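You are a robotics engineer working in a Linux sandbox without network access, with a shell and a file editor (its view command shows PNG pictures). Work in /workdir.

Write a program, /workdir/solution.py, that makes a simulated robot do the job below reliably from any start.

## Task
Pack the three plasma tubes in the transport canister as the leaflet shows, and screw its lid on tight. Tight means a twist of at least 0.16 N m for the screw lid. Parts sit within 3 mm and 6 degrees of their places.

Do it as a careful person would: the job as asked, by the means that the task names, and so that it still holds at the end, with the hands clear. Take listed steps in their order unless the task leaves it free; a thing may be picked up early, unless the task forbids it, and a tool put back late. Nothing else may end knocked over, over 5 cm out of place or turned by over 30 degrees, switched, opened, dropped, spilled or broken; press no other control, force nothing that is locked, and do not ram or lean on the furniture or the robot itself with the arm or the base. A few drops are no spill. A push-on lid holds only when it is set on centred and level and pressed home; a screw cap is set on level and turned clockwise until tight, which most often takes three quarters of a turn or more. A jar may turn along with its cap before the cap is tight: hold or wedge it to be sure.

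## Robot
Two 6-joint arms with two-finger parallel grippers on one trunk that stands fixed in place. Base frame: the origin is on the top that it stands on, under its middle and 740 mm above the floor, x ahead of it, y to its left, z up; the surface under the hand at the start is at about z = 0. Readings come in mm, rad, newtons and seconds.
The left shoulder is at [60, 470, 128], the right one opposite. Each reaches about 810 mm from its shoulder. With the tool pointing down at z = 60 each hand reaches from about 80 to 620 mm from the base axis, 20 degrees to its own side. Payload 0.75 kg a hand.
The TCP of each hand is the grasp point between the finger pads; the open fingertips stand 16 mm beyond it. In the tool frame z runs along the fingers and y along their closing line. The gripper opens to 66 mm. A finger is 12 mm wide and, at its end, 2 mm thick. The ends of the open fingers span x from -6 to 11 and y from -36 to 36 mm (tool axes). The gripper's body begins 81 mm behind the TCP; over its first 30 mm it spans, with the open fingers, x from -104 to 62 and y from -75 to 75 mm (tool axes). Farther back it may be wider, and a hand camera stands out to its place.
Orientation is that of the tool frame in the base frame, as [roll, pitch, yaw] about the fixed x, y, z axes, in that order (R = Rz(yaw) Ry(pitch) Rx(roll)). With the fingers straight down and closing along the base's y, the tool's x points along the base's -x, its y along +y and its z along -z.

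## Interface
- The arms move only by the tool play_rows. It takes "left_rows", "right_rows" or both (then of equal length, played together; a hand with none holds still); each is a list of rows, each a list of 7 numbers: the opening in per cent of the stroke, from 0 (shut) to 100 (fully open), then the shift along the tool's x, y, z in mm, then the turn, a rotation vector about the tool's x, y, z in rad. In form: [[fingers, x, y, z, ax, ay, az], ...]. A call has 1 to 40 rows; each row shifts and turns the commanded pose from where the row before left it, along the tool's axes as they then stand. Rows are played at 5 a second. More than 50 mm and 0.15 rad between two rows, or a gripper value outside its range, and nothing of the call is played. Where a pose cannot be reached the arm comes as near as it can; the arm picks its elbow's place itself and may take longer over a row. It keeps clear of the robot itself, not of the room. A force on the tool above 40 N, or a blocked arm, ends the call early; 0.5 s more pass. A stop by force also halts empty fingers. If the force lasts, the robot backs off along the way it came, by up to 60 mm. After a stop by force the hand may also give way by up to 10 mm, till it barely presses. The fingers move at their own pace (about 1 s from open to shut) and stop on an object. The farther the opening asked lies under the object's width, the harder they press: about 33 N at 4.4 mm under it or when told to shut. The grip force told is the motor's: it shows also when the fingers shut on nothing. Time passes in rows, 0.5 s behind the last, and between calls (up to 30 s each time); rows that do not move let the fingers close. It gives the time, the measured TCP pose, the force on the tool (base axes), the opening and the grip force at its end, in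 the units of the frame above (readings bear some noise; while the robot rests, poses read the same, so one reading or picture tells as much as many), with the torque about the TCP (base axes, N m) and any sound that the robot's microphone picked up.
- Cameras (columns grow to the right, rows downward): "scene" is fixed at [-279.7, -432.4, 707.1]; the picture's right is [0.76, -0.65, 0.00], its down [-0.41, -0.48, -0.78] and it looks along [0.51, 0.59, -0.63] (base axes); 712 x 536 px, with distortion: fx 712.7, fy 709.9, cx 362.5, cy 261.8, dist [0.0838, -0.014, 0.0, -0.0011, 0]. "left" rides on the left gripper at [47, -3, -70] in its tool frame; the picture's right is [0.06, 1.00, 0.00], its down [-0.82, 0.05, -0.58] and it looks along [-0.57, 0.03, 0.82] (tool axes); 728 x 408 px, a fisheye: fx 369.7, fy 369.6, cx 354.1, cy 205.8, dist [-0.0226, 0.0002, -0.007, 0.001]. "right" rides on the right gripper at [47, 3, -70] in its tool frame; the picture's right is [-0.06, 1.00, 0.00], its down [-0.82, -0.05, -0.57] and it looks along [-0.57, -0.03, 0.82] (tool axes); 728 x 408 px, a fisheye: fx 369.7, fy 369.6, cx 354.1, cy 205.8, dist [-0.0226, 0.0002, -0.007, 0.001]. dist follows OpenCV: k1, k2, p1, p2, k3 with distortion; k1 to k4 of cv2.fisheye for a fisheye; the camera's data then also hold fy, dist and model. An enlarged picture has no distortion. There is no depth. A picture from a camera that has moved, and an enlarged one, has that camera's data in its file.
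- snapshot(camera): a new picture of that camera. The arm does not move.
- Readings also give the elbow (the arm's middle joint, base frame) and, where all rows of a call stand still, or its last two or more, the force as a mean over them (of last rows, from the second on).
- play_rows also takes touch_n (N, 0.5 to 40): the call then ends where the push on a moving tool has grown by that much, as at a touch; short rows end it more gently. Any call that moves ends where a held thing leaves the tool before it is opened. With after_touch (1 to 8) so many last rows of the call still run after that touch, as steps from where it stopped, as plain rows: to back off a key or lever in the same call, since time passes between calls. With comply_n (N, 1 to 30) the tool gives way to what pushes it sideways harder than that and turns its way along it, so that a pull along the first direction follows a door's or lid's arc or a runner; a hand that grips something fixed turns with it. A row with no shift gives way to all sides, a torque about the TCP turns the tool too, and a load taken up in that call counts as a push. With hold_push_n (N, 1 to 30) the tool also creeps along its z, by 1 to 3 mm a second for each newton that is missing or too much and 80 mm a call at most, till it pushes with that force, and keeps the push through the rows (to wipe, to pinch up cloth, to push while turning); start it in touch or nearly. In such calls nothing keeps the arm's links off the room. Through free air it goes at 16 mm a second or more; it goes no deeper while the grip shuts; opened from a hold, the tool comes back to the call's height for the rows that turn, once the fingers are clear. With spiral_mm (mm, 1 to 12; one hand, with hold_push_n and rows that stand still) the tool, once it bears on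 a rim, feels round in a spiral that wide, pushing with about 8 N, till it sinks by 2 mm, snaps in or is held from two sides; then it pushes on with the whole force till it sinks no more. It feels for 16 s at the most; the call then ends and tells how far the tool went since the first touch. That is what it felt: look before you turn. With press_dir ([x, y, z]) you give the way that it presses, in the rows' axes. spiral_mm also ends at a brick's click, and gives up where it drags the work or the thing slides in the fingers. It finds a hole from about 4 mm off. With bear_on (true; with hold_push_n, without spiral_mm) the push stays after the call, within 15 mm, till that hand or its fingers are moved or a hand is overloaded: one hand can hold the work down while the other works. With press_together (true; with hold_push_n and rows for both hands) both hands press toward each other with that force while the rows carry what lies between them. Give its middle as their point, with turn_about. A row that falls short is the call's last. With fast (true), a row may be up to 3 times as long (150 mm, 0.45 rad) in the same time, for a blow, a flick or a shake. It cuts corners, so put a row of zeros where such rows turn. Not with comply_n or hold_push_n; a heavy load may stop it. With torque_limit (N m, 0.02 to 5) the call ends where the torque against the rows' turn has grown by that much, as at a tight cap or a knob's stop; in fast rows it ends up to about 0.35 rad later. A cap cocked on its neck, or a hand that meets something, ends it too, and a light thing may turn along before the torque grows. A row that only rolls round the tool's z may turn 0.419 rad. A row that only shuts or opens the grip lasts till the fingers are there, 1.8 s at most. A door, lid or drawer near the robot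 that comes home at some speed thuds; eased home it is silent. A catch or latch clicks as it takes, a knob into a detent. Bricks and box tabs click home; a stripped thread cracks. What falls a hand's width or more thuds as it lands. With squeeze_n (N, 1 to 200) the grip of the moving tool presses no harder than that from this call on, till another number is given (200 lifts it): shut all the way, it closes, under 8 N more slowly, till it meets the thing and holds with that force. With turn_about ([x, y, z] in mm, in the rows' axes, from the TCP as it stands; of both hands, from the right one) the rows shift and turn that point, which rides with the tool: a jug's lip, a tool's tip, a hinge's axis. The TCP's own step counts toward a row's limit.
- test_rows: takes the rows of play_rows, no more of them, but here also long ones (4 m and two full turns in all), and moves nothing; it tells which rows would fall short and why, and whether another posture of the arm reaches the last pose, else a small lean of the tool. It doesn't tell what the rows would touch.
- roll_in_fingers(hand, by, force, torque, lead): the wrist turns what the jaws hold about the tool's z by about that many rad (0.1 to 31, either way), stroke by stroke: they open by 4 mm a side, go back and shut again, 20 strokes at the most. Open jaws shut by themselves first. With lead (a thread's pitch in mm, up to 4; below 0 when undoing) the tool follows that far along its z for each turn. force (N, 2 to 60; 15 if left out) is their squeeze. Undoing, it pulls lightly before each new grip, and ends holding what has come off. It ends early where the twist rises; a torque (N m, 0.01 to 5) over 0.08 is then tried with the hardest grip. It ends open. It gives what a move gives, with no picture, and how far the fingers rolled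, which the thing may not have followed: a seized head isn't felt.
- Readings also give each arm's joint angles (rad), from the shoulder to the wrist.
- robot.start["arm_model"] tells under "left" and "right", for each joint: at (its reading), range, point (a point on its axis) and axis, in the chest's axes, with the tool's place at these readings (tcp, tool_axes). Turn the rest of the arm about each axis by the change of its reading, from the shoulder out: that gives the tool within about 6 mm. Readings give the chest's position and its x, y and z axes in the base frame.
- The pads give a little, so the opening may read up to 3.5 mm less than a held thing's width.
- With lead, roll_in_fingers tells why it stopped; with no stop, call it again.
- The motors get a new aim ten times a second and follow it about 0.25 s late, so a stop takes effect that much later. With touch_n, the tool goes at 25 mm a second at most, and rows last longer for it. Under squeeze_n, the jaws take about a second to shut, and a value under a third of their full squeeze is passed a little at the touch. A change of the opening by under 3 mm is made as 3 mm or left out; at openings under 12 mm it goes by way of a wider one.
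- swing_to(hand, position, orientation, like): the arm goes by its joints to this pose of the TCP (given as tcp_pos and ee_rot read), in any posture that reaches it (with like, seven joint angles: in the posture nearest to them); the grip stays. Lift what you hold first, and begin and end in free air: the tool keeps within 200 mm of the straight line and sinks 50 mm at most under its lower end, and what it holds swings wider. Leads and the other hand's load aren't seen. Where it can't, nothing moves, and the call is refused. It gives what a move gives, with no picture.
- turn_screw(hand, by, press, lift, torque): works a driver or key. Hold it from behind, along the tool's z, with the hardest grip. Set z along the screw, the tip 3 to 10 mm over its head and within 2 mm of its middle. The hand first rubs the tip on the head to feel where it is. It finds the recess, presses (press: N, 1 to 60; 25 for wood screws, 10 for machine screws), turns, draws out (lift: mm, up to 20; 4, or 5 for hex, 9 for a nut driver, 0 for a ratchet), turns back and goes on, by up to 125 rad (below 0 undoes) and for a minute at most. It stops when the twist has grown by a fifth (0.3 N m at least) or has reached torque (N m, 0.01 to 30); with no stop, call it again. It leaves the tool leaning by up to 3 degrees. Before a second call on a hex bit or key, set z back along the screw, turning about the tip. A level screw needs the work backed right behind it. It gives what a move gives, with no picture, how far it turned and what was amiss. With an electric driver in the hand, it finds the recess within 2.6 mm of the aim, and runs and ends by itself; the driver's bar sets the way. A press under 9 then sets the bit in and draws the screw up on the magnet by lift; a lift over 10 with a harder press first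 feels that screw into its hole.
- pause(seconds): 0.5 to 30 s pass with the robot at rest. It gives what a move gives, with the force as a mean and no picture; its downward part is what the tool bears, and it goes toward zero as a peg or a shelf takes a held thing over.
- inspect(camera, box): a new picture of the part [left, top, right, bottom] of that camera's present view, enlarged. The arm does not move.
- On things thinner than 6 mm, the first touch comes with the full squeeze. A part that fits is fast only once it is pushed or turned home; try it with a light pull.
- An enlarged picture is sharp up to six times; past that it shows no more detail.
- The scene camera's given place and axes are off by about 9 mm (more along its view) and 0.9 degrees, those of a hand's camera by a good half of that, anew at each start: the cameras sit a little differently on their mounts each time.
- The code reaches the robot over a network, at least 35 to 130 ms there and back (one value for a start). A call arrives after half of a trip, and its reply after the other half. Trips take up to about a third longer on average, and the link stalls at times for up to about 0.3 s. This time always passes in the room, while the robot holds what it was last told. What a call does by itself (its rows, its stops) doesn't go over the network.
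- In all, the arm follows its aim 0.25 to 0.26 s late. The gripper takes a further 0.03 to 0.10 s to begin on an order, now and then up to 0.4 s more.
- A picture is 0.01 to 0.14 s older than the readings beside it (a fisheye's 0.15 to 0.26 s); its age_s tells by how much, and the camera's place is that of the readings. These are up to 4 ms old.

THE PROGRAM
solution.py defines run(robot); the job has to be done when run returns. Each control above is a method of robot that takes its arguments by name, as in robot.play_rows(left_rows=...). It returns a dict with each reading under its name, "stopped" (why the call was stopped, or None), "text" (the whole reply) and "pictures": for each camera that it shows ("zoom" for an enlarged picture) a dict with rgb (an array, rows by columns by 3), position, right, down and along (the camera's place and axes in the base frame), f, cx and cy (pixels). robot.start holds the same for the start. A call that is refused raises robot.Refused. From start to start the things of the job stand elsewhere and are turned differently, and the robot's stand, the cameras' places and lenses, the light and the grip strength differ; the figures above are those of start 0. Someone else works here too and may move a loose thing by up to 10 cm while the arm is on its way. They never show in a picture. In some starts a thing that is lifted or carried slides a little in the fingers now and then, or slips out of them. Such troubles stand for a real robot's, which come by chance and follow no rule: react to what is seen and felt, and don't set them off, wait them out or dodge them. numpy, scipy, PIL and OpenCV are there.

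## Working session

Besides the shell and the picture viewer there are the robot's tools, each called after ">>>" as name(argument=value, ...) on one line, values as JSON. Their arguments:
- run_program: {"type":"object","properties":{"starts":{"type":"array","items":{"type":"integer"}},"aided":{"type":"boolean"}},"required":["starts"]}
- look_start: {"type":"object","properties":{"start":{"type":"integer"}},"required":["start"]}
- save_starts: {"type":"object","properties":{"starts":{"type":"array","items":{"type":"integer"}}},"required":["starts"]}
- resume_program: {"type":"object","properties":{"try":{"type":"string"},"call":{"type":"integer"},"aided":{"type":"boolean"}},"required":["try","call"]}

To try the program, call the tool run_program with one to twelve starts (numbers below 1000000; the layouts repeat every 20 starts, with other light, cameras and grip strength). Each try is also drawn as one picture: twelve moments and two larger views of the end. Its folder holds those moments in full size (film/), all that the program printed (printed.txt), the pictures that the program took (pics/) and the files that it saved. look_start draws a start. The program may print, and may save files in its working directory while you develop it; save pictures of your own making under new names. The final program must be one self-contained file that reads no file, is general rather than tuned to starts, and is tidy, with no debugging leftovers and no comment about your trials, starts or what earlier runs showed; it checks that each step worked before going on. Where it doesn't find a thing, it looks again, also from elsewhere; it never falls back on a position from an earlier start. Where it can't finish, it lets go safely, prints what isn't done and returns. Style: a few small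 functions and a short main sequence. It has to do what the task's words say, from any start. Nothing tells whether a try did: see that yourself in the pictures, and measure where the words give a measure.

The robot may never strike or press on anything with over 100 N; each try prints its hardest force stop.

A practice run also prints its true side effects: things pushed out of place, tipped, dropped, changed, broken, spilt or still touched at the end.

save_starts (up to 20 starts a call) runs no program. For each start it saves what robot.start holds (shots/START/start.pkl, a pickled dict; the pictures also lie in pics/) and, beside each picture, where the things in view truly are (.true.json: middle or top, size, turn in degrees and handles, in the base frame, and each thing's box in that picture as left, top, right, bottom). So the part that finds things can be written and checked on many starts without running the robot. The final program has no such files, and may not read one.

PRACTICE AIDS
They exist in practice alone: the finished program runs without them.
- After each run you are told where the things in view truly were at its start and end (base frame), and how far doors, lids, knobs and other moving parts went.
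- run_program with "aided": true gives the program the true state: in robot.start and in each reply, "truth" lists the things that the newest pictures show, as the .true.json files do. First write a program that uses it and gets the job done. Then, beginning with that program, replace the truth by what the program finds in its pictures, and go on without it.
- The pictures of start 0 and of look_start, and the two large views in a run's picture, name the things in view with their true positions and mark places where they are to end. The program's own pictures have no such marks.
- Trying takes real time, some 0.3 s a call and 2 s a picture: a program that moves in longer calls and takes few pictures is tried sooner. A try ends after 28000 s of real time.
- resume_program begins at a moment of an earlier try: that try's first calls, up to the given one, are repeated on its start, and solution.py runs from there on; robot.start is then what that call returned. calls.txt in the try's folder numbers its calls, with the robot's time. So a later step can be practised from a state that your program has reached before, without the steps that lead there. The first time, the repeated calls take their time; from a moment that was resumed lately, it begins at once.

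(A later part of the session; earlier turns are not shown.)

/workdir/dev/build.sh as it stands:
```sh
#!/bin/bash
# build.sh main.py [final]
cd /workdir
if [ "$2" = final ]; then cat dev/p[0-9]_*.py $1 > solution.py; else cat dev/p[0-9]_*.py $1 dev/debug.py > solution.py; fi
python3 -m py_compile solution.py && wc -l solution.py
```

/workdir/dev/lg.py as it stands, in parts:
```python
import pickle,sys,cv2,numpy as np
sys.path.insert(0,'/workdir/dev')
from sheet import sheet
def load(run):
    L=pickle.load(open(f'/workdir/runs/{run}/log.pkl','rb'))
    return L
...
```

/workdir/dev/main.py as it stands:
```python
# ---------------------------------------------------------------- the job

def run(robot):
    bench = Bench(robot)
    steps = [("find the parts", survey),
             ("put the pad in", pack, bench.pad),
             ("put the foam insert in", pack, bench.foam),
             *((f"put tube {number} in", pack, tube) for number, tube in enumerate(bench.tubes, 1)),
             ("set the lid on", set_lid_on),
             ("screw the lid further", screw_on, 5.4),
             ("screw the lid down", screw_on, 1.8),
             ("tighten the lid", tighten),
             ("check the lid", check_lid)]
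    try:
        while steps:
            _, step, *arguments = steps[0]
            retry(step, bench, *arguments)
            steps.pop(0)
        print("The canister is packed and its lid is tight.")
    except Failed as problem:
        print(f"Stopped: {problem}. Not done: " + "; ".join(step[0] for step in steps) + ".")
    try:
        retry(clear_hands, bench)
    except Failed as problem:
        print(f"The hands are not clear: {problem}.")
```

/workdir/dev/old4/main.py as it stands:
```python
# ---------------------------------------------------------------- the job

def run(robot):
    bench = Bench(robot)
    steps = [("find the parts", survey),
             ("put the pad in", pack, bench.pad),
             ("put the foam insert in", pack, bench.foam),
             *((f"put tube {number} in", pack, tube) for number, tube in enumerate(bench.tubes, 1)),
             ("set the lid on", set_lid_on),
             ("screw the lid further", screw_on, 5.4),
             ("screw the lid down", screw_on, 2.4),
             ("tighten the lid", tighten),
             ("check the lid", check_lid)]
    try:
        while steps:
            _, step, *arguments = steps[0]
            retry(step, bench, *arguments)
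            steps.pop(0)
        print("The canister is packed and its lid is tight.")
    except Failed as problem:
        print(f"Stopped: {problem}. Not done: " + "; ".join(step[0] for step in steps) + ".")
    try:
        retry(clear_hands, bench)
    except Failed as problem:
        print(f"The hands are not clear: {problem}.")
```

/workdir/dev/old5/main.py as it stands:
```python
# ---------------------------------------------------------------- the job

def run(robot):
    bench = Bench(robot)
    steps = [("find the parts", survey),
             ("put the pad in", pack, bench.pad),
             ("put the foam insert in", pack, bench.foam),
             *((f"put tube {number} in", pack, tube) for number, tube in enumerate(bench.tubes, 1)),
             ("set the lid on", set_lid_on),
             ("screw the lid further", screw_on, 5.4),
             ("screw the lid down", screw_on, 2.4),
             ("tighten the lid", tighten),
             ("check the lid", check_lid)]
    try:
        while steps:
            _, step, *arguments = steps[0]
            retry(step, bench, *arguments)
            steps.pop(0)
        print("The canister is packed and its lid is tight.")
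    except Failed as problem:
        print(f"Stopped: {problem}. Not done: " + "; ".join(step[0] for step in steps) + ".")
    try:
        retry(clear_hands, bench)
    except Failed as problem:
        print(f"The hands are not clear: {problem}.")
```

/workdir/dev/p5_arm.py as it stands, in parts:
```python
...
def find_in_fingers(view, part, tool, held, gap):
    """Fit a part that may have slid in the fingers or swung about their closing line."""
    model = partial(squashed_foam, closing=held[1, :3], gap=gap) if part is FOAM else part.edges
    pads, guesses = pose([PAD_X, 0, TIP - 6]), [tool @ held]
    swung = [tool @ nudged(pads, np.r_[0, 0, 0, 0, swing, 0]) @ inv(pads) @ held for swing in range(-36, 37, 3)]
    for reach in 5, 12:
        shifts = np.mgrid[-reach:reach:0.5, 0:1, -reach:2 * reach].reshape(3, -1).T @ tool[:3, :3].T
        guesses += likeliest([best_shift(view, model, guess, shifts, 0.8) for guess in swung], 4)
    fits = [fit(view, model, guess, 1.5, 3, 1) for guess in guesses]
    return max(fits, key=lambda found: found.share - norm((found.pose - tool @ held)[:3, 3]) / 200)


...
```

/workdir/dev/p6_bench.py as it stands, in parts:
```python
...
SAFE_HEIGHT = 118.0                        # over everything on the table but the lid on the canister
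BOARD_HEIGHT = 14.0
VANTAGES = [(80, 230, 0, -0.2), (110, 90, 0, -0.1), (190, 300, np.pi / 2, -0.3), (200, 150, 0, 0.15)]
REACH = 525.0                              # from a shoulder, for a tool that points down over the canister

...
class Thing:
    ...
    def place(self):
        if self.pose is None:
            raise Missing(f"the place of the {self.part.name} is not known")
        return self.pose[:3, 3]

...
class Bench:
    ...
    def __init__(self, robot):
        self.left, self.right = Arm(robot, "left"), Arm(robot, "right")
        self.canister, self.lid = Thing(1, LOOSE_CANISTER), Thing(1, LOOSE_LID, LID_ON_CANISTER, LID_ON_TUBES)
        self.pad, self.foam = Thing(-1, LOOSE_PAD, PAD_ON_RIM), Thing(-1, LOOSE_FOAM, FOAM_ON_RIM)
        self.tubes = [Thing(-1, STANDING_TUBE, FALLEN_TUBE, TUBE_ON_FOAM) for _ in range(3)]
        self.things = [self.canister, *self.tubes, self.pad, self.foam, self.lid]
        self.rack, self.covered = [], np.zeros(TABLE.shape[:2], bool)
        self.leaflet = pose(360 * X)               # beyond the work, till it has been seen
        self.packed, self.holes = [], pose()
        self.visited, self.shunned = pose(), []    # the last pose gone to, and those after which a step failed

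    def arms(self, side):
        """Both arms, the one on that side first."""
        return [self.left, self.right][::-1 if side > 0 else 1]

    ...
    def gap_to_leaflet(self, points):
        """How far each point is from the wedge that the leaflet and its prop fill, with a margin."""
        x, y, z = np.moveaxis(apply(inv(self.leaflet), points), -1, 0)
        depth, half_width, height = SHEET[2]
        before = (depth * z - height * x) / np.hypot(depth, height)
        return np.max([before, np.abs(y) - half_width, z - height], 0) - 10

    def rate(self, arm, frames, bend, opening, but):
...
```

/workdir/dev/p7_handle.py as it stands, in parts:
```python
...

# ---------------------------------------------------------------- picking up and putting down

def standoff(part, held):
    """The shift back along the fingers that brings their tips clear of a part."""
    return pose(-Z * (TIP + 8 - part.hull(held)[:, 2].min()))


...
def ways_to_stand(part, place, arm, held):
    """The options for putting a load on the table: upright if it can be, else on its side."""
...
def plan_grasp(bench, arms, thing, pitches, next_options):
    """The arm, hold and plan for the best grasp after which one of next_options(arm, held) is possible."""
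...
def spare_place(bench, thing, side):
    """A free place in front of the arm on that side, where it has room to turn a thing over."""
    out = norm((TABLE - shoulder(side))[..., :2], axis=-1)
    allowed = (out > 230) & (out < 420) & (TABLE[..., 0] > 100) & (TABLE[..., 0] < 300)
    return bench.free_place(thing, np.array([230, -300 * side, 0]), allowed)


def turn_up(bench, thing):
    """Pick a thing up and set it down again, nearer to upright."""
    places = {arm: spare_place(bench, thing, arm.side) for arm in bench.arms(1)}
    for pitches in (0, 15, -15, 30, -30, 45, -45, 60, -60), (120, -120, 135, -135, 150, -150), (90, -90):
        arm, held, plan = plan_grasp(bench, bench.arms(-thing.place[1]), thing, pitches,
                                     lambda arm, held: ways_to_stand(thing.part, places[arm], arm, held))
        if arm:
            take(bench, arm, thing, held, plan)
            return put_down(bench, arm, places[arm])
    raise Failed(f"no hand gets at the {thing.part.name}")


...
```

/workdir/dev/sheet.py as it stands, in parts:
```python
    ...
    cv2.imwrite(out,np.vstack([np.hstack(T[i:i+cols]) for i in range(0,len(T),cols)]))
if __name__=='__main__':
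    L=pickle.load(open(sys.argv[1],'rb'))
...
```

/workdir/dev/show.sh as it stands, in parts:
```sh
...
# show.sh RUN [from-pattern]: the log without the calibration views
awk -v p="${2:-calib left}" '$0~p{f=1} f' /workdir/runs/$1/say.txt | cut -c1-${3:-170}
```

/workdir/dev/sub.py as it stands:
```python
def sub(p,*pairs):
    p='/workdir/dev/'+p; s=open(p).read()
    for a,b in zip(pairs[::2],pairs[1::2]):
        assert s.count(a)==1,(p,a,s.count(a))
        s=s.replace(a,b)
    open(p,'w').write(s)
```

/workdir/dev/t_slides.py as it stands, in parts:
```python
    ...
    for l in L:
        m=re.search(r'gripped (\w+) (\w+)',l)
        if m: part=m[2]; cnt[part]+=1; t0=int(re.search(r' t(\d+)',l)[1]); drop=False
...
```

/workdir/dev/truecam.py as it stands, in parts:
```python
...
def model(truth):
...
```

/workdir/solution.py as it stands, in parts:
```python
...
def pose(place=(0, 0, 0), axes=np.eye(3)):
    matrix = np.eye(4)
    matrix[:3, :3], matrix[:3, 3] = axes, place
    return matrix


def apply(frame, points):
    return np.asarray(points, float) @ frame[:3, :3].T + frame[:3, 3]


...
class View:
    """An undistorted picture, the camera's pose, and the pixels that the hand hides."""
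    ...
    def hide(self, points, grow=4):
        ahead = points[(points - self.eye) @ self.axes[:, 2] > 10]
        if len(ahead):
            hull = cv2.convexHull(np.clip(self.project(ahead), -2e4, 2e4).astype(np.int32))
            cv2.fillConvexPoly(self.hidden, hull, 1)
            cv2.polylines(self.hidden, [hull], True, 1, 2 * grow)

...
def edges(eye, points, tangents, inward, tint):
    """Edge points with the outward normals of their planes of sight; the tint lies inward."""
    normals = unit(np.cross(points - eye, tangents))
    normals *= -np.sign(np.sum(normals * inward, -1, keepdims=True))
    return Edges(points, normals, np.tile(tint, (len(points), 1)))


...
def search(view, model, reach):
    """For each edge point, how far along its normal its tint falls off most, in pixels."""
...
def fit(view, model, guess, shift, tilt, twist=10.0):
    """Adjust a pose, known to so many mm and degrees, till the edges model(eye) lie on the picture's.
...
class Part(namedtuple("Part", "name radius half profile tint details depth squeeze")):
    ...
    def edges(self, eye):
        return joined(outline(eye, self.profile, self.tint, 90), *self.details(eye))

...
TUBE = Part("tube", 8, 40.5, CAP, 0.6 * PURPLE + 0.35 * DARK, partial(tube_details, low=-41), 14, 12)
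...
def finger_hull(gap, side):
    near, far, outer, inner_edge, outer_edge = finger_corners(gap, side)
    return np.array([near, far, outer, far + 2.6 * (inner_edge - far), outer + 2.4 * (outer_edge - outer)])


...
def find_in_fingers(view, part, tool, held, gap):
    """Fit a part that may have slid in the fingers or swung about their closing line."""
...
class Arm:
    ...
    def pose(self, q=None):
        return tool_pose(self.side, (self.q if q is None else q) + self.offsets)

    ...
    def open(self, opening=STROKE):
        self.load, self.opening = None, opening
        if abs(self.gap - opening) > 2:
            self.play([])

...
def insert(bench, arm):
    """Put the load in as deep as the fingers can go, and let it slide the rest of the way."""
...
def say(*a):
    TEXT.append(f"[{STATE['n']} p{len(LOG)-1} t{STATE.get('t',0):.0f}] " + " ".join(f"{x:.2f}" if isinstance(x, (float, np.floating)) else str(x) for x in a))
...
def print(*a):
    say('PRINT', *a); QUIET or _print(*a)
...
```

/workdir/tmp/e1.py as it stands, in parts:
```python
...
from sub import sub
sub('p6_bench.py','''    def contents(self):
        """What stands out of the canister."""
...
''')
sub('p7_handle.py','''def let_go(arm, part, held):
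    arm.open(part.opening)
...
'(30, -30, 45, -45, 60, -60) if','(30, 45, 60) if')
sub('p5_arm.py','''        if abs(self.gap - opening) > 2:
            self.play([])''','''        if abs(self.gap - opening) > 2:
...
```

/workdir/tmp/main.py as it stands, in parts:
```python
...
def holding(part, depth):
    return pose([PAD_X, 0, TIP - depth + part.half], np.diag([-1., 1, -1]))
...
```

```bash
cd /workdir; dev/build.sh dev/main.py final; cat > dev/t_infing.py <<'EOF'
import sys,glob,re
sys.path.insert(0,'/workdir'); sys.path.insert(0,'/workdir/dev')
import solution as S, numpy as np, lg
from numpy.linalg import inv,norm
np.set_printoptions(precision=2,suppress=True,linewidth=200)
def view_of(e):
    v=S.View(lg.pic(e), e['tool']@e['mount'])
    for s in (1,-1): v.hide(S.apply(e['tool'],S.finger_hull(e['gap'],s)))
    return v
if __name__=='__main__':
  for f in sorted(sum((glob.glob(g+'/say.txt') for g in sys.argv[1:]),[])):
    run=f.split('/')[-2]; L=None; part=None
    for l in open(f):
        m=re.search(r'gripped (\w+) (\w+)',l)
        if m: part=m[2]
        m=re.search(r' p(\d+) t\d+\]\s+load \[(.*?)\] ax\[(.*?)\] (\S+)',l)
        if m and part=='tube':
            a=np.array(m[3].split(),float)
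            if abs(a[0])>0.25:
                L=L or lg.load(run); e=L[int(m[1])]
                c=S.apply(inv(e['tool']),e['args'][0])
                best=min(range(-150,151,15),key=lambda p:norm(S.holding(S.TUBE,p*S.DEG)[:3,3]-c))
                held=S.holding(S.TUBE,best*S.DEG)
                v=view_of(e)
                r=S.find_in_fingers(v,S.TUBE,e['tool'],held,e['gap'])
                p=S.fit(v,S.TUBE.edges,e['tool']@held,1.5,3,1)
                n=lambda q:len(S.TUBE.edges(S.apply(inv(q.pose),v.eye)).points)
                ang=lambda q:np.degrees(np.arctan2((inv(e['tool'])@q.pose)[0,2],-(inv(e['tool'])@q.pose)[2,2]))
                print(run,'p',m[1],'plan',best,'off %.0f'%norm(held[:3,3]-c),'| chosen %.0f share %.2f n %d'%(ang(r),r.share,n(r)),'| planned %.0f share %.2f n %d'%(ang(p),p.share,n(p)))
EOF
timeout 550 python3 dev/t_infing.py 'runs/053_*' 'runs/04[7-9]_*' 'runs/04[0-4]_*'
```

```text
1712 solution.py
041_start8 p 47 plan 60 off 0 | chosen 60 share 0.85 n 145 | planned 60 share 0.85 n 145
043_start21 p 73 plan -90 off 0 | chosen -87 share 0.79 n 159 | planned -88 share 0.79 n 159
043_start21 p 75 plan 60 off 0 | chosen 60 share 0.83 n 146 | planned 60 share 0.82 n 146
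043_start21 p 78 plan 60 off 2 | chosen 60 share 0.92 n 146 | planned 60 share 0.92 n 146
043_start21 p 81 plan 60 off 2 | chosen 60 share 0.91 n 146 | planned 60 share 0.91 n 146
043_start21 p 84 plan 60 off 2 | chosen 60 share 0.93 n 146 | planned 60 share 0.93 n 146
043_start21 p 87 plan 60 off 2 | chosen 60 share 0.89 n 146 | planned 60 share 0.89 n 146
043_start23 p 54 plan 60 off 0 | chosen 60 share 0.84 n 145 | planned 60 share 0.84 n 145
043_start27 p 62 plan 60 off 0 | chosen 57 share 0.77 n 143 | planned 61 share 0.67 n 145
043_start31 p 63 plan -120 off 0 | chosen -120 share 0.79 n 160 | planned -120 share 0.79 n 160
043_start31 p 65 plan -120 off 0 | chosen -120 share 0.79 n 160 | planned -120 share 0.79 n 160
043_start31 p 67 plan -120 off 0 | chosen -119 share 0.79 n 160 | planned -119 share 0.79 n 160
043_start31 p 69 plan -120 off 0 | chosen -119 share 0.81 n 159 | planned -119 share 0.80 n 159
043_start31 p 71 plan -120 off 0 | chosen -120 share 0.76 n 159 | planned -120 share 0.76 n 159
043_start31 p 73 plan 30 off 0 | chosen 30 share 1.00 n 90 | planned 30 share 1.00 n 90
043_start35 p 66 plan -90 off 0 | chosen -89 share 0.79 n 160 | planned -89 share 0.79 n 160
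043_start35 p 68 plan 60 off 0 | chosen 60 share 0.78 n 146 | planned 60 share 0.78 n 146
044_start21 p 67 plan -90 off 0 | chosen -89 share 0.75 n 159 | planned -88 share 0.75 n 159
044_start21 p 69 plan 60 off 0 | chosen 60 share 0.97 n 146 | planned 60 share 0.97 n 146
044_start26 p 61 plan 60 off 0 | chosen 60 share 0.84 n 146 | planned 62 share 0.31 n 147
044_start27 p 62 plan 60 off 0 | chosen 48 share 0.73 n 137 | planned 61 share 0.67 n 145
044_start29 p 77 plan 60 off 0 | chosen 61 share 0.62 n 146 | planned 61 share 0.62 n 146
044_start31 p 55 plan -120 off 0 | chosen -120 share 0.75 n 159 | planned -120 share 0.75 n 159
044_start31 p 57 plan 45 off 0 | chosen 31 share 0.99 n 90 | planned 45 share 0.93 n 137
044_start35 p 73 plan -120 off 0 | chosen -123 share 0.78 n 159 | planned -125 share 0.68 n 160
044_start35 p 75 plan 60 off 0 | chosen 60 share 0.83 n 146 | planned 60 share 0.82 n 146
044_start37 p 70 plan 45 off 0 | chosen 45 share 0.93 n 139 | planned 45 share 0.93 n 139
053_start1 p 87 plan -120 off 0 | chosen -120 share 0.86 n 160 | planned -120 share 0.86 n 160
053_start1 p 89 plan 45 off 0 | chosen 45 share 0.93 n 133 | planned 45 share 0.93 n 133
053_start19 p 91 plan -90 off 0 | chosen -89 share 0.83 n 159 | planned -89 share 0.83 n 159
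053_start19 p 93 plan 30 off 0 | chosen 30 share 1.00 n 90 | planned 30 share 0.31 n 90
053_start6 p 84 plan -120 off 0 | chosen -121 share 0.84 n 160 | planned -121 share 0.84 n 160
053_start6 p 86 plan 45 off 0 | chosen 24 share 0.99 n 90 | planned 44 share 0.91 n 136
053_start6 p 87 plan 15 off 3 | chosen 27 share 0.93 n 90 | planned 13 share 0.36 n 134
053_start6 p 103 plan -120 off 0 | chosen -120 share 0.85 n 160 | planned -120 share 0.84 n 160
053_start6 p 105 plan 45 off 0 | chosen 27 share 0.95 n 90 | planned 45 share 0.89 n 137
053_start6 p 106 plan 30 off 6 | chosen 28 share 0.98 n 90 | planned 29 share 0.42 n 90
053_start6 p 122 plan 60 off 0 | chosen 60 share 0.72 n 146 | planned 60 share 0.72 n 146
053_start9 p 97 plan -90 off 0 | chosen -90 share 0.79 n 159 | planned -90 share 0.79 n 159
053_start9 p 99 plan 45 off 0 | chosen 45 share 0.89 n 139 | planned 45 share 0.89 n 139
```

```bash
cd /workdir; cp solution.py tmp/sol_before.py; cd dev; python3 - <<'EOF'
from sub import sub
sub('p5_arm.py', '''    fits = [fit(view, model, guess, 1.5, 3, 1) for guess in guesses]
    return max(fits, key=lambda found: found.share - norm((found.pose - tool @ held)[:3, 3]) / 200)
''', '''
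    def merit(found):                      # a tube's cap alone is easier to match than its cap and body
        end_on = part is TUBE and len(model(apply(inv(found.pose), view.eye)).points) < 110
        return found.share - 0.15 * end_on - norm((found.pose - tool @ held)[:3, 3]) / 200
    return max((fit(view, model, guess, 1.5, 3, 1) for guess in guesses), key=merit)
''')
EOF
cd ..; dev/build.sh dev/main.py final; cat > dev/t_infing2.py <<'EOF'
import sys,glob,re
sys.path.insert(0,'/workdir'); sys.path.insert(0,'/workdir/dev')
import solution as S, numpy as np, lg
from t_infing import view_of
from numpy.linalg import inv,norm
fits=[]; old=S.fit
def spy(*a,**k):
    r=old(*a,**k); fits.append(r); return r
S.fit=spy
for f in sorted(sum((glob.glob(g+'/say.txt') for g in sys.argv[1:]),[])):
    run=f.split('/')[-2]; L=None; part=None; out=[]
    for l in open(f):
        m=re.search(r'gripped (\w+) (\w+)',l)
        if m: part=m[2]
        m=re.search(r' p(\d+) t\d+\]\s+load \[(.*?)\] ax\[(.*?)\] (\S+)',l)
        if m and part=='tube':
            L=L or lg.load(run); e=L[int(m[1])]
            c=S.apply(inv(e['tool']),e['args'][0])
            best=min(range(-150,151,15),key=lambda p:norm(S.holding(S.TUBE,p*S.DEG)[:3,3]-c))
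            held=S.holding(S.TUBE,best*S.DEG)
            v=view_of(e); fits.clear()
            r=S.find_in_fingers(v,S.TUBE,e['tool'],held,e['gap'])
            n=lambda q:len(S.TUBE.edges(S.apply(inv(q.pose),v.eye)).points)
            ang=lambda q:np.degrees(np.arctan2((inv(e['tool'])@q.pose)[0,2],-(inv(e['tool'])@q.pose)[2,2]))
            sc=lambda q:q.share-norm((q.pose-e['tool']@held)[:3,3])/200
            eo=max([sc(q) for q in fits if n(q)<110],default=0); sv=max([sc(q) for q in fits if n(q)>=110],default=0)
            out.append('%d>%.0f side %.2f end %.2f'%(best,ang(r),sv,eo))
    print(run,' | '.join(out),flush=True)
EOF
(timeout 570 python3 dev/t_infing2.py 'runs/053_*' 'runs/051_*' 'runs/044_start31' 'runs/043_start31' > tmp/a.txt &  timeout 570 python3 dev/t_infing2.py 'runs/052_*' 'runs/046_*' > tmp/b.txt; wait); cat tmp/a.txt tmp/b.txt
```

```text
1715 solution.py
043_start31 -120>-120 side 0.78 end 0.00 | -120>-120 side 0.78 end 0.00 | -120>-119 side 0.79 end 0.00 | -120>-119 side 0.80 end 0.00 | -120>-120 side 0.76 end 0.00 | 30>30 side 0.55 end 1.00 | 0>0 side 0.86 end 0.60 | 0>0 side 0.79 end 0.57
044_start31 -120>-120 side 0.74 end 0.00 | 45>45 side 0.93 end 0.93 | 0>1 side 0.85 end 0.60 | 0>1 side 0.89 end 0.59
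051_start120 0>-0 side 0.81 end 0.00 | 0>0 side 0.87 end 0.68 | 0>1 side 0.89 end 0.70
051_start121 0>-0 side 0.85 end 0.00 | 0>1 side 0.88 end 0.52 | 0>1 side 0.87 end 0.53
051_start122 0>0 side 0.79 end 0.00 | 0>1 side 0.93 end 0.65 | 0>0 side 0.94 end 0.62
051_start123 0>1 side 0.80 end 0.00 | 0>1 side 0.89 end 0.31 | 0>1 side 0.90 end 0.65
051_start124 0>0 side 0.76 end 0.66 | 0>1 side 0.96 end 0.66 | 0>1 side 0.96 end 0.62
051_start125 0>0 side 0.77 end 0.67 | 0>0 side 0.82 end 0.47 | 0>0 side 0.80 end 0.00
051_start126 0>1 side 0.86 end 0.00 | 0>0 side 0.96 end 0.00 | 0>0 side 0.94 end 0.45
051_start127 0>1 side 0.82 end 0.00 | 0>-0 side 0.83 end 0.52 | 0>-0 side 0.89 end 0.50
051_start128 0>1 side 0.77 end 0.00 | 0>-0 side 0.92 end 0.57 | 0>1 side 0.90 end 0.58
051_start129 0>1 side 0.83 end 0.00 | 0>1 side 0.81 end 0.72 | 0>-1 side 0.84 end 0.51
053_start1 0>-0 side 0.83 end 0.00 | -120>-120 side 0.86 end 0.00 | 45>45 side 0.92 end 0.00 | 0>1 side 0.84 end 0.00
053_start14 0>0 side 0.88 end 0.62
053_start19 0>1 side 0.89 end 0.00 | 0>0 side 0.88 end 0.00 | -90>-89 side 0.82 end 0.00 | 30>30 side 0.60 end 0.98
053_start3 
053_start6 -120>-121 side 0.83 end 0.00 | 45>44 side 0.90 end 0.91 | 15>44 side 0.79 end 0.90 | -120>-120 side 0.84 end 0.00 | 45>45 side 0.89 end 0.89 | 30>45 side 0.85 end 0.95 | 60>60 side 0.71 end 0.00 | 0>0 side 0.84 end 0.00 | 0>1 side 0.80 end 0.00
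053_start9 0>0 side 0.92 end 0.68 | 0>1 side 0.77 end 0.56 | -90>-90 side 0.78 end 0.00 | 45>45 side 0.87 end 0.72
046_start110 0>0 side 0.92 end 0.00 | 0>0 side 0.92 end 0.00 | 0>0 side 0.78 end 0.64
046_start111 0>0 side 0.85 end 0.00 | 0>0 side 0.88 end 0.66 | 0>0 side 0.87 end 0.56
046_start112 0>1 side 0.84 end 0.68 | 0>1 side 0.86 end 0.63 | 0>1 side 0.84 end 0.57
046_start113 0>1 side 0.77 end 0.00 | 0>1 side 0.92 end 0.63 | 0>1 side 0.92 end 0.67
046_start114 0>0 side 0.93 end 0.75 | 0>0 side 0.89 end 0.68 | 0>0 side 0.91 end 0.63
046_start115 0>0 side 0.85 end 0.00 | 0>1 side 0.89 end 0.00 | 0>1 side 0.85 end 0.53
046_start116 0>1 side 0.84 end 0.00 | 0>1 side 0.86 end 0.00 | 0>0 side 0.79 end 0.00
046_start117 0>0 side 0.84 end 0.00 | 0>0 side 0.79 end 0.54 | 0>2 side 0.81 end 0.45
046_start118 0>-0 side 0.92 end 0.00 | 0>0 side 0.93 end 0.53 | 0>0 side 0.94 end 0.00
046_start119 0>0 side 0.82 end 0.00 | 0>1 side 0.85 end 0.59 | 0>1 side 0.82 end 0.00
052_start130 0>1 side 0.87 end 0.62 | 0>1 side 0.88 end 0.57 | 0>2 side 0.89 end 0.62
052_start131 0>1 side 0.80 end 0.00 | 0>0 side 0.83 end 0.50 | 0>1 side 0.81 end 0.00
052_start132 0>0 side 0.84 end 0.00 | 0>1 side 0.90 end 0.56 | 0>0 side 0.84 end 0.61
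052_start133 0>1 side 0.80 end 0.00 | 0>0 side 0.90 end 0.00 | 0>0 side 0.91 end 0.47
052_start134 0>0 side 0.91 end 0.63 | 0>0 side 0.92 end 0.00 | 0>0 side 0.91 end 0.65
052_start135 0>1 side 0.78 end 0.00 | 0>0 side 0.89 end 0.76 | 0>1 side 0.90 end 0.63
052_start136 0>1 side 0.90 end 0.00 | 0>1 side 0.87 end 0.00 | 0>-0 side 0.85 end 0.00
052_start137 0>0 side 0.90 end 0.68 | 0>1 side 0.93 end 0.62 | 0>1 side 0.88 end 0.60
052_start138 0>0 side 0.92 end 0.76 | 0>0 side 0.91 end 0.74 | 0>1 side 0.84 end 0.63
052_start139 0>1 side 0.86 end 0.55 | 0>1 side 0.84 end 0.53 | 0>1 side 0.82 end 0.57
```

```bash
cd /workdir; for s in 3 14; do echo == $s; grep -n "leaflet\|DROP\|PRINT" runs/053_start$s/say.txt | cut -c1-170 | head -12; grep -n "  see" runs/053_start$s/say.txt | tail -2 | cut -c1-200; done; cat dev/t_drop.py
```

```text
== 3
16:[39 p13 t82] leaflet right [316.35  37.01] -16.61
28:[68 p25 t146] leaflet left [308.18  38.62] -15.74
46:[119 p38 t244] DROP at [205.41  11.12  44.7 ]
47:[122 p38 t252] PRINT the foam insert has left the fingers; looking in the canister
57:[143 p50 t300] PRINT the foam insert is not in the canister; trying again
59:[148 p52 t316] PRINT no hand gets at the foam insert; trying again
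60:[148 p52 t316] PRINT no hand gets at the foam insert; trying again
61:[148 p52 t316] PRINT no hand gets at the foam insert; trying again
62:[148 p52 t316] PRINT no hand gets at the foam insert; trying again
63:[148 p52 t316] PRINT no hand gets at the foam insert; trying again
64:[148 p52 t316] PRINT no hand gets at the foam insert; trying again
65:[148 p52 t316] PRINT no hand gets at the foam insert; trying again
54:[141 p48 t300]   see canister [120.9 -17.   30.9] ax[-0.   -0.01  1.  ] 0.93 0.67  T[118.0, -17.0, 31.0] t0 y-97.0
58:[148 p52 t316]   see foam insert [270.5   2.3  22.4] ax[0.45 0.89 0.  ] 0.86 1.00  T[270.0, 4.0, 23.0] t90 y152.0
== 14
16:[36 p13 t85] leaflet left [311.97   6.67] -2.25
37:[96 p32 t207] leaflet right [301.53   1.29] -3.23
51:[136 p41 t289] PRINT the left arm was stopped; trying again
54:[150 p42 t319] DROP at [230.23  82.72  44.29]
55:[153 p42 t328] PRINT the foam insert has left the fingers; looking in the canister
65:[175 p54 t374] PRINT the foam insert is not in the canister; trying again
98:[289 p75 t616] DROP at [214.08 111.17  52.01]
99:[292 p75 t623] PRINT the tube has left the fingers; looking in the canister
105:[308 p83 t663] PRINT the tube is not in the canister; trying again
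109:[317 p87 t682] PRINT no hand gets at the tube; trying again
110:[317 p87 t682] PRINT no hand gets at the tube; trying again
111:[317 p87 t682] PRINT no hand gets at the tube; trying again
107:[315 p86 t680]   see tube [326.1 157.4  57.9] ax[-0.09 -0.16  0.98] 0.58 1.00  T[288.0, 116.0, 7.0] t89 y-154.0
108:[317 p87 t682]   see tube [292.5 116.2   6.1] ax[0.32 0.94 0.08] 0.84 0.99  T[288.0, 116.0, 7.0] t89 y-154.0
import sys; sys.argv, args = sys.argv[:1], sys.argv[1:]
exec(open('/workdir/dev/t_plan.py').read().split("if __name__")[0])
N=int(args[0]); stats={}
for s in map(int,args[2:]):
    rng=np.random.default_rng(s)
    for name in args[1].split(','):
        for k in range(N):
            b=make(s); bring_in_reach(b,b.canister); t=b.tubes[0] if name=='tube' else getattr(b,name); TRACE.clear()
            for o in b.pad,b.foam,*b.tubes:
                if o is t: break
                o.pose=None; b.packed.append(o)
            start=t.place.copy()
            if name=='tube': t.lie=FALLEN_TUBE
            for _ in range(200):
                u=rng.uniform(); p=(u*start+(1-u)*b.canister.place)*[1,1,0]+np.r_[rng.normal(0,50,2),0]
                ax=around(np.array(rng.uniform(0,6.283))) if name!='pad' else Z
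                T=pose(p,turn_onto(Z,ax)); T=shifted(T,-t.part.foot(T)*Z); H=apply(T,surface([(t.part.radius,z) for z in np.linspace(-t.part.half,t.part.half,9)],24))
                on=[rect(H,LB[s],110,120),rect(H,TB[s],150,170)]
                if any(o.max()<0 for o in on): T=shifted(T,10*Z); H=H+10*Z
                elif any(o.min()<0 for o in on): continue
                g=[gap_to(o,H).min() for o in b.solids(t)]+[b.gap_to_leaflet(H).min()+10]
                if min(g)>1 and p[0]>-40: break
            else: continue
            t.note(T); ok=True
            try: sim(b,t)
            except Failed as e: ok=False; print(s,name,T[:3,3].round().astype(int),ax[:2],f'gaps {min(g[:-7]):.0f} stand {g[-7]:.0f} leaf {g[-1]:.0f}',e,' '.join(TRACE).replace('take ','').replace(name,'')[:260],flush=True)
            stats.setdefault(name,[]).append(ok)
print({k:(sum(v),len(v)) for k,v in stats.items()})
```

```bash
cd /workdir/dev; python3 - <<'EOF'
from sub import sub
sub('p7_handle.py', '''    """Pick a thing up and set it down again, nearer to upright."""
    places = {arm: spare_place(bench, thing, arm.side) for arm in bench.arms(1)}
    for pitches in (0, 15, -15, 30, -30, 45, -45, 60, -60), (120, -120, 135, -135, 150, -150), (90, -90):
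        arm, held, plan = plan_grasp(bench, bench.arms(-thing.place[1]), thing, pitches,
                                     lambda arm, held: ways_to_stand(thing.part, places[arm], arm, held))
        if arm:
''', '''    """Pick a thing up and set it down again, nearer to upright. If it lies by the leaflet, a finger may brush that."""
    places = {arm: spare_place(bench, thing, arm.side) for arm in bench.arms(1)}
    for berth, pitches in itertools.product((BERTH, 0, -8), PITCHES):
        bench.berth = berth
        arm, held, plan = plan_grasp(bench, bench.arms(-thing.place[1]), thing, pitches,
                                     lambda arm, held: ways_to_stand(thing.part, places[arm], arm, held))
        bench.berth = BERTH
        if arm:
''')
sub('p7_handle.py', '''# ---------------------------------------------------------------- picking up and putting down

''', '''# ---------------------------------------------------------------- picking up and putting down

PITCHES = (0, 15, -15, 30, -30, 45, -45, 60, -60), (120, -120, 135, -135, 150, -150), (90, -90)      # best first


''')
sub('p6_bench.py', '''BOARD_HEIGHT = 14.0
''', '''BOARD_HEIGHT = 14.0
BERTH = 10.0                               # the room left round the leaflet
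''', '''        self.leaflet = pose(360 * X)               # beyond the work, till it has been seen
''', '''        self.leaflet, self.berth = pose(360 * X), BERTH      # till the leaflet is seen: the far edge of the work area
''', '''        return np.max([before, np.abs(y) - half_width, z - height], 0) - 10
''', '''        return np.max([before, np.abs(y) - half_width, z - height], 0) - self.berth
''')
EOF
cd ..; dev/build.sh dev/main.py; (echo "SALT=0"; cat dev/inject3.py) >> solution.py; python3 -m py_compile solution.py
```

```text
1811 solution.py
```

>>> run_program(starts=[3,14,6], aided=true)

```text
start 3: the program ran to its end; ended at 1594 s after 677 calls; force stops 0; side effects: none; picture: runs/054_start3/film.png
truly, at the start (base frame, mm): transport canister middle [117.0, -16.0, 31.0], turned -97.0 degrees; absorbent pad middle [20.0, 264.0, 18.0], turned 94.0 degrees; foam insert middle [203.0, 276.0, 30.0], turned 45.0 degrees; plasma tube middle [63.0, 170.0, 51.0], turned -90.0 degrees; plasma tube middle [103.0, 170.0, 51.0], turned -90.0 degrees; plasma tube middle [143.0, 170.0, 51.0], turned -90.0 degrees; screw lid middle [160.0, -145.0, 38.0], turned -35.0 degrees; tube board middle [98.0, 210.0, 19.0], turned -90.0 degrees; canister leaflet middle [399.0, 15.0, 133.0], turned -106.0 degrees
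truly, at the end (base frame, mm): transport canister middle [125.0, -30.0, 31.0], turned -113.0 degrees; absorbent pad middle [126.0, -30.0, 12.0], turned 49.0 degrees; foam insert middle [126.0, -31.0, 45.0], turned -123.0 degrees; plasma tube middle [125.0, -43.0, 61.0], turned -91.0 degrees; plasma tube middle [137.0, -26.0, 61.0], turned -129.0 degrees; plasma tube middle [115.0, -24.0, 61.0], turned -90.0 degrees; screw lid middle [125.0, -30.0, 80.0], turned 132.0 degrees; tube board middle [98.0, 210.0, 19.0], turned -90.0 degrees; lid board middle [108.0, -186.0, 7.0], turned -123.0 degrees; canister leaflet middle [399.0, 15.0, 133.0], turned -106.0 degrees
the pad is not in the canister; trying again
not found: pad; looking in the canister
the foam insert has left the fingers; looking in the canister
the foam insert is not in the canister; trying again
the tube has left the fingers; looking in the canister
the tube is not in the canister; trying again
the tube has left the fingers; looking in the canister
the tube is not in the canister; trying again
the tube has left the fingers; looking in the canister
the tube is not in the canister; trying again
the tube is not in the canister; trying again
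The lid has taken a twist of 0.51 N m.
The canister is packed and its lid is tight.

start 14: the program ran to its end; ended at 1127 s after 500 calls; force stops 0; side effects: none; picture: runs/054_start14/film.png
truly, at the start (base frame, mm): transport canister middle [146.0, 59.0, 31.0], turned -87.0 degrees; absorbent pad middle [33.0, 186.0, 17.0], turned 175.0 degrees; foam insert middle [168.0, 372.0, 25.0], turned -3.0 degrees; plasma tube middle [87.0, 193.0, 51.0], turned -84.0 degrees; plasma tube middle [127.0, 197.0, 51.0], turned -84.0 degrees; plasma tube middle [167.0, 201.0, 51.0], turned -84.0 degrees; screw lid middle [54.0, -89.0, 37.0], turned -166.0 degrees; tube board middle [118.0, 236.0, 19.0], turned -84.0 degrees
truly, at the end (base frame, mm): transport canister middle [135.0, -22.0, 31.0], turned -107.0 degrees; foam insert middle [135.0, -21.0, 45.0], turned 59.0 degrees; plasma tube middle [125.0, -27.0, 61.0], turned -104.0 degrees; plasma tube middle [145.0, -28.0, 61.0], turned -102.0 degrees; plasma tube middle [135.0, -9.0, 61.0], turned -163.0 degrees; screw lid middle [135.0, -22.0, 80.0], turned 109.0 degrees; tube board middle [118.0, 236.0, 19.0], turned -84.0 degrees; lid board middle [62.0, -157.0, 7.0], turned -125.0 degrees
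the canister is not where it was; trying again
the left arm was stopped; trying again
the foam insert has left the fingers; looking in the canister
the foam insert is not in the canister; trying again
the tube has left the fingers; looking in the canister
the tube is not in the canister; trying again
The lid has taken a twist of 0.51 N m.
The canister is packed and its lid is tight.

start 6: the program ran to its end; ended at 1098 s after 500 calls; force stops 0; side effects: none; picture: runs/054_start6/film.png
truly, at the start (base frame, mm): transport canister middle [126.0, -59.0, 31.0], turned -69.0 degrees; absorbent pad middle [21.0, 148.0, 18.0], turned -151.0 degrees; foam insert middle [176.0, 286.0, 30.0], turned -25.0 degrees; plasma tube middle [76.0, 129.0, 51.0], turned -76.0 degrees; plasma tube middle [114.0, 138.0, 51.0], turned -76.0 degrees; plasma tube middle [153.0, 148.0, 51.0], turned -76.0 degrees; screw lid middle [93.0, -288.0, 37.0], turned 121.0 degrees; canister leaflet middle [390.0, -61.0, 133.0], turned -102.0 degrees; lid board middle [145.0, -246.0, 7.0], turned -94.0 degrees; tube board middle [100.0, 176.0, 19.0], turned -76.0 degrees
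truly, at the end (base frame, mm): transport canister middle [120.0, -41.0, 31.0], turned -88.0 degrees; foam insert middle [120.0, -41.0, 45.0], turned 47.0 degrees; plasma tube middle [129.0, -49.0, 61.0], turned -55.0 degrees; plasma tube middle [123.0, -29.0, 61.0], turned -96.0 degrees; screw lid middle [120.0, -41.0, 80.0], turned -88.0 degrees; lid board middle [145.0, -246.0, 7.0], turned -94.0 degrees; tube board middle [100.0, 176.0, 19.0], turned -76.0 degrees; canister leaflet middle [390.0, -61.0, 133.0], turned -102.0 degrees
the foam insert is not where it was; trying again
the foam insert has left the fingers; looking in the canister
the foam insert is not in the canister; trying again
the foam insert is not where it was; trying again
the tube has left the fingers; looking in the canister
the tube is not in the canister; trying again
The lid has taken a twist of 0.40 N m.
The canister is packed and its lid is tight.
```

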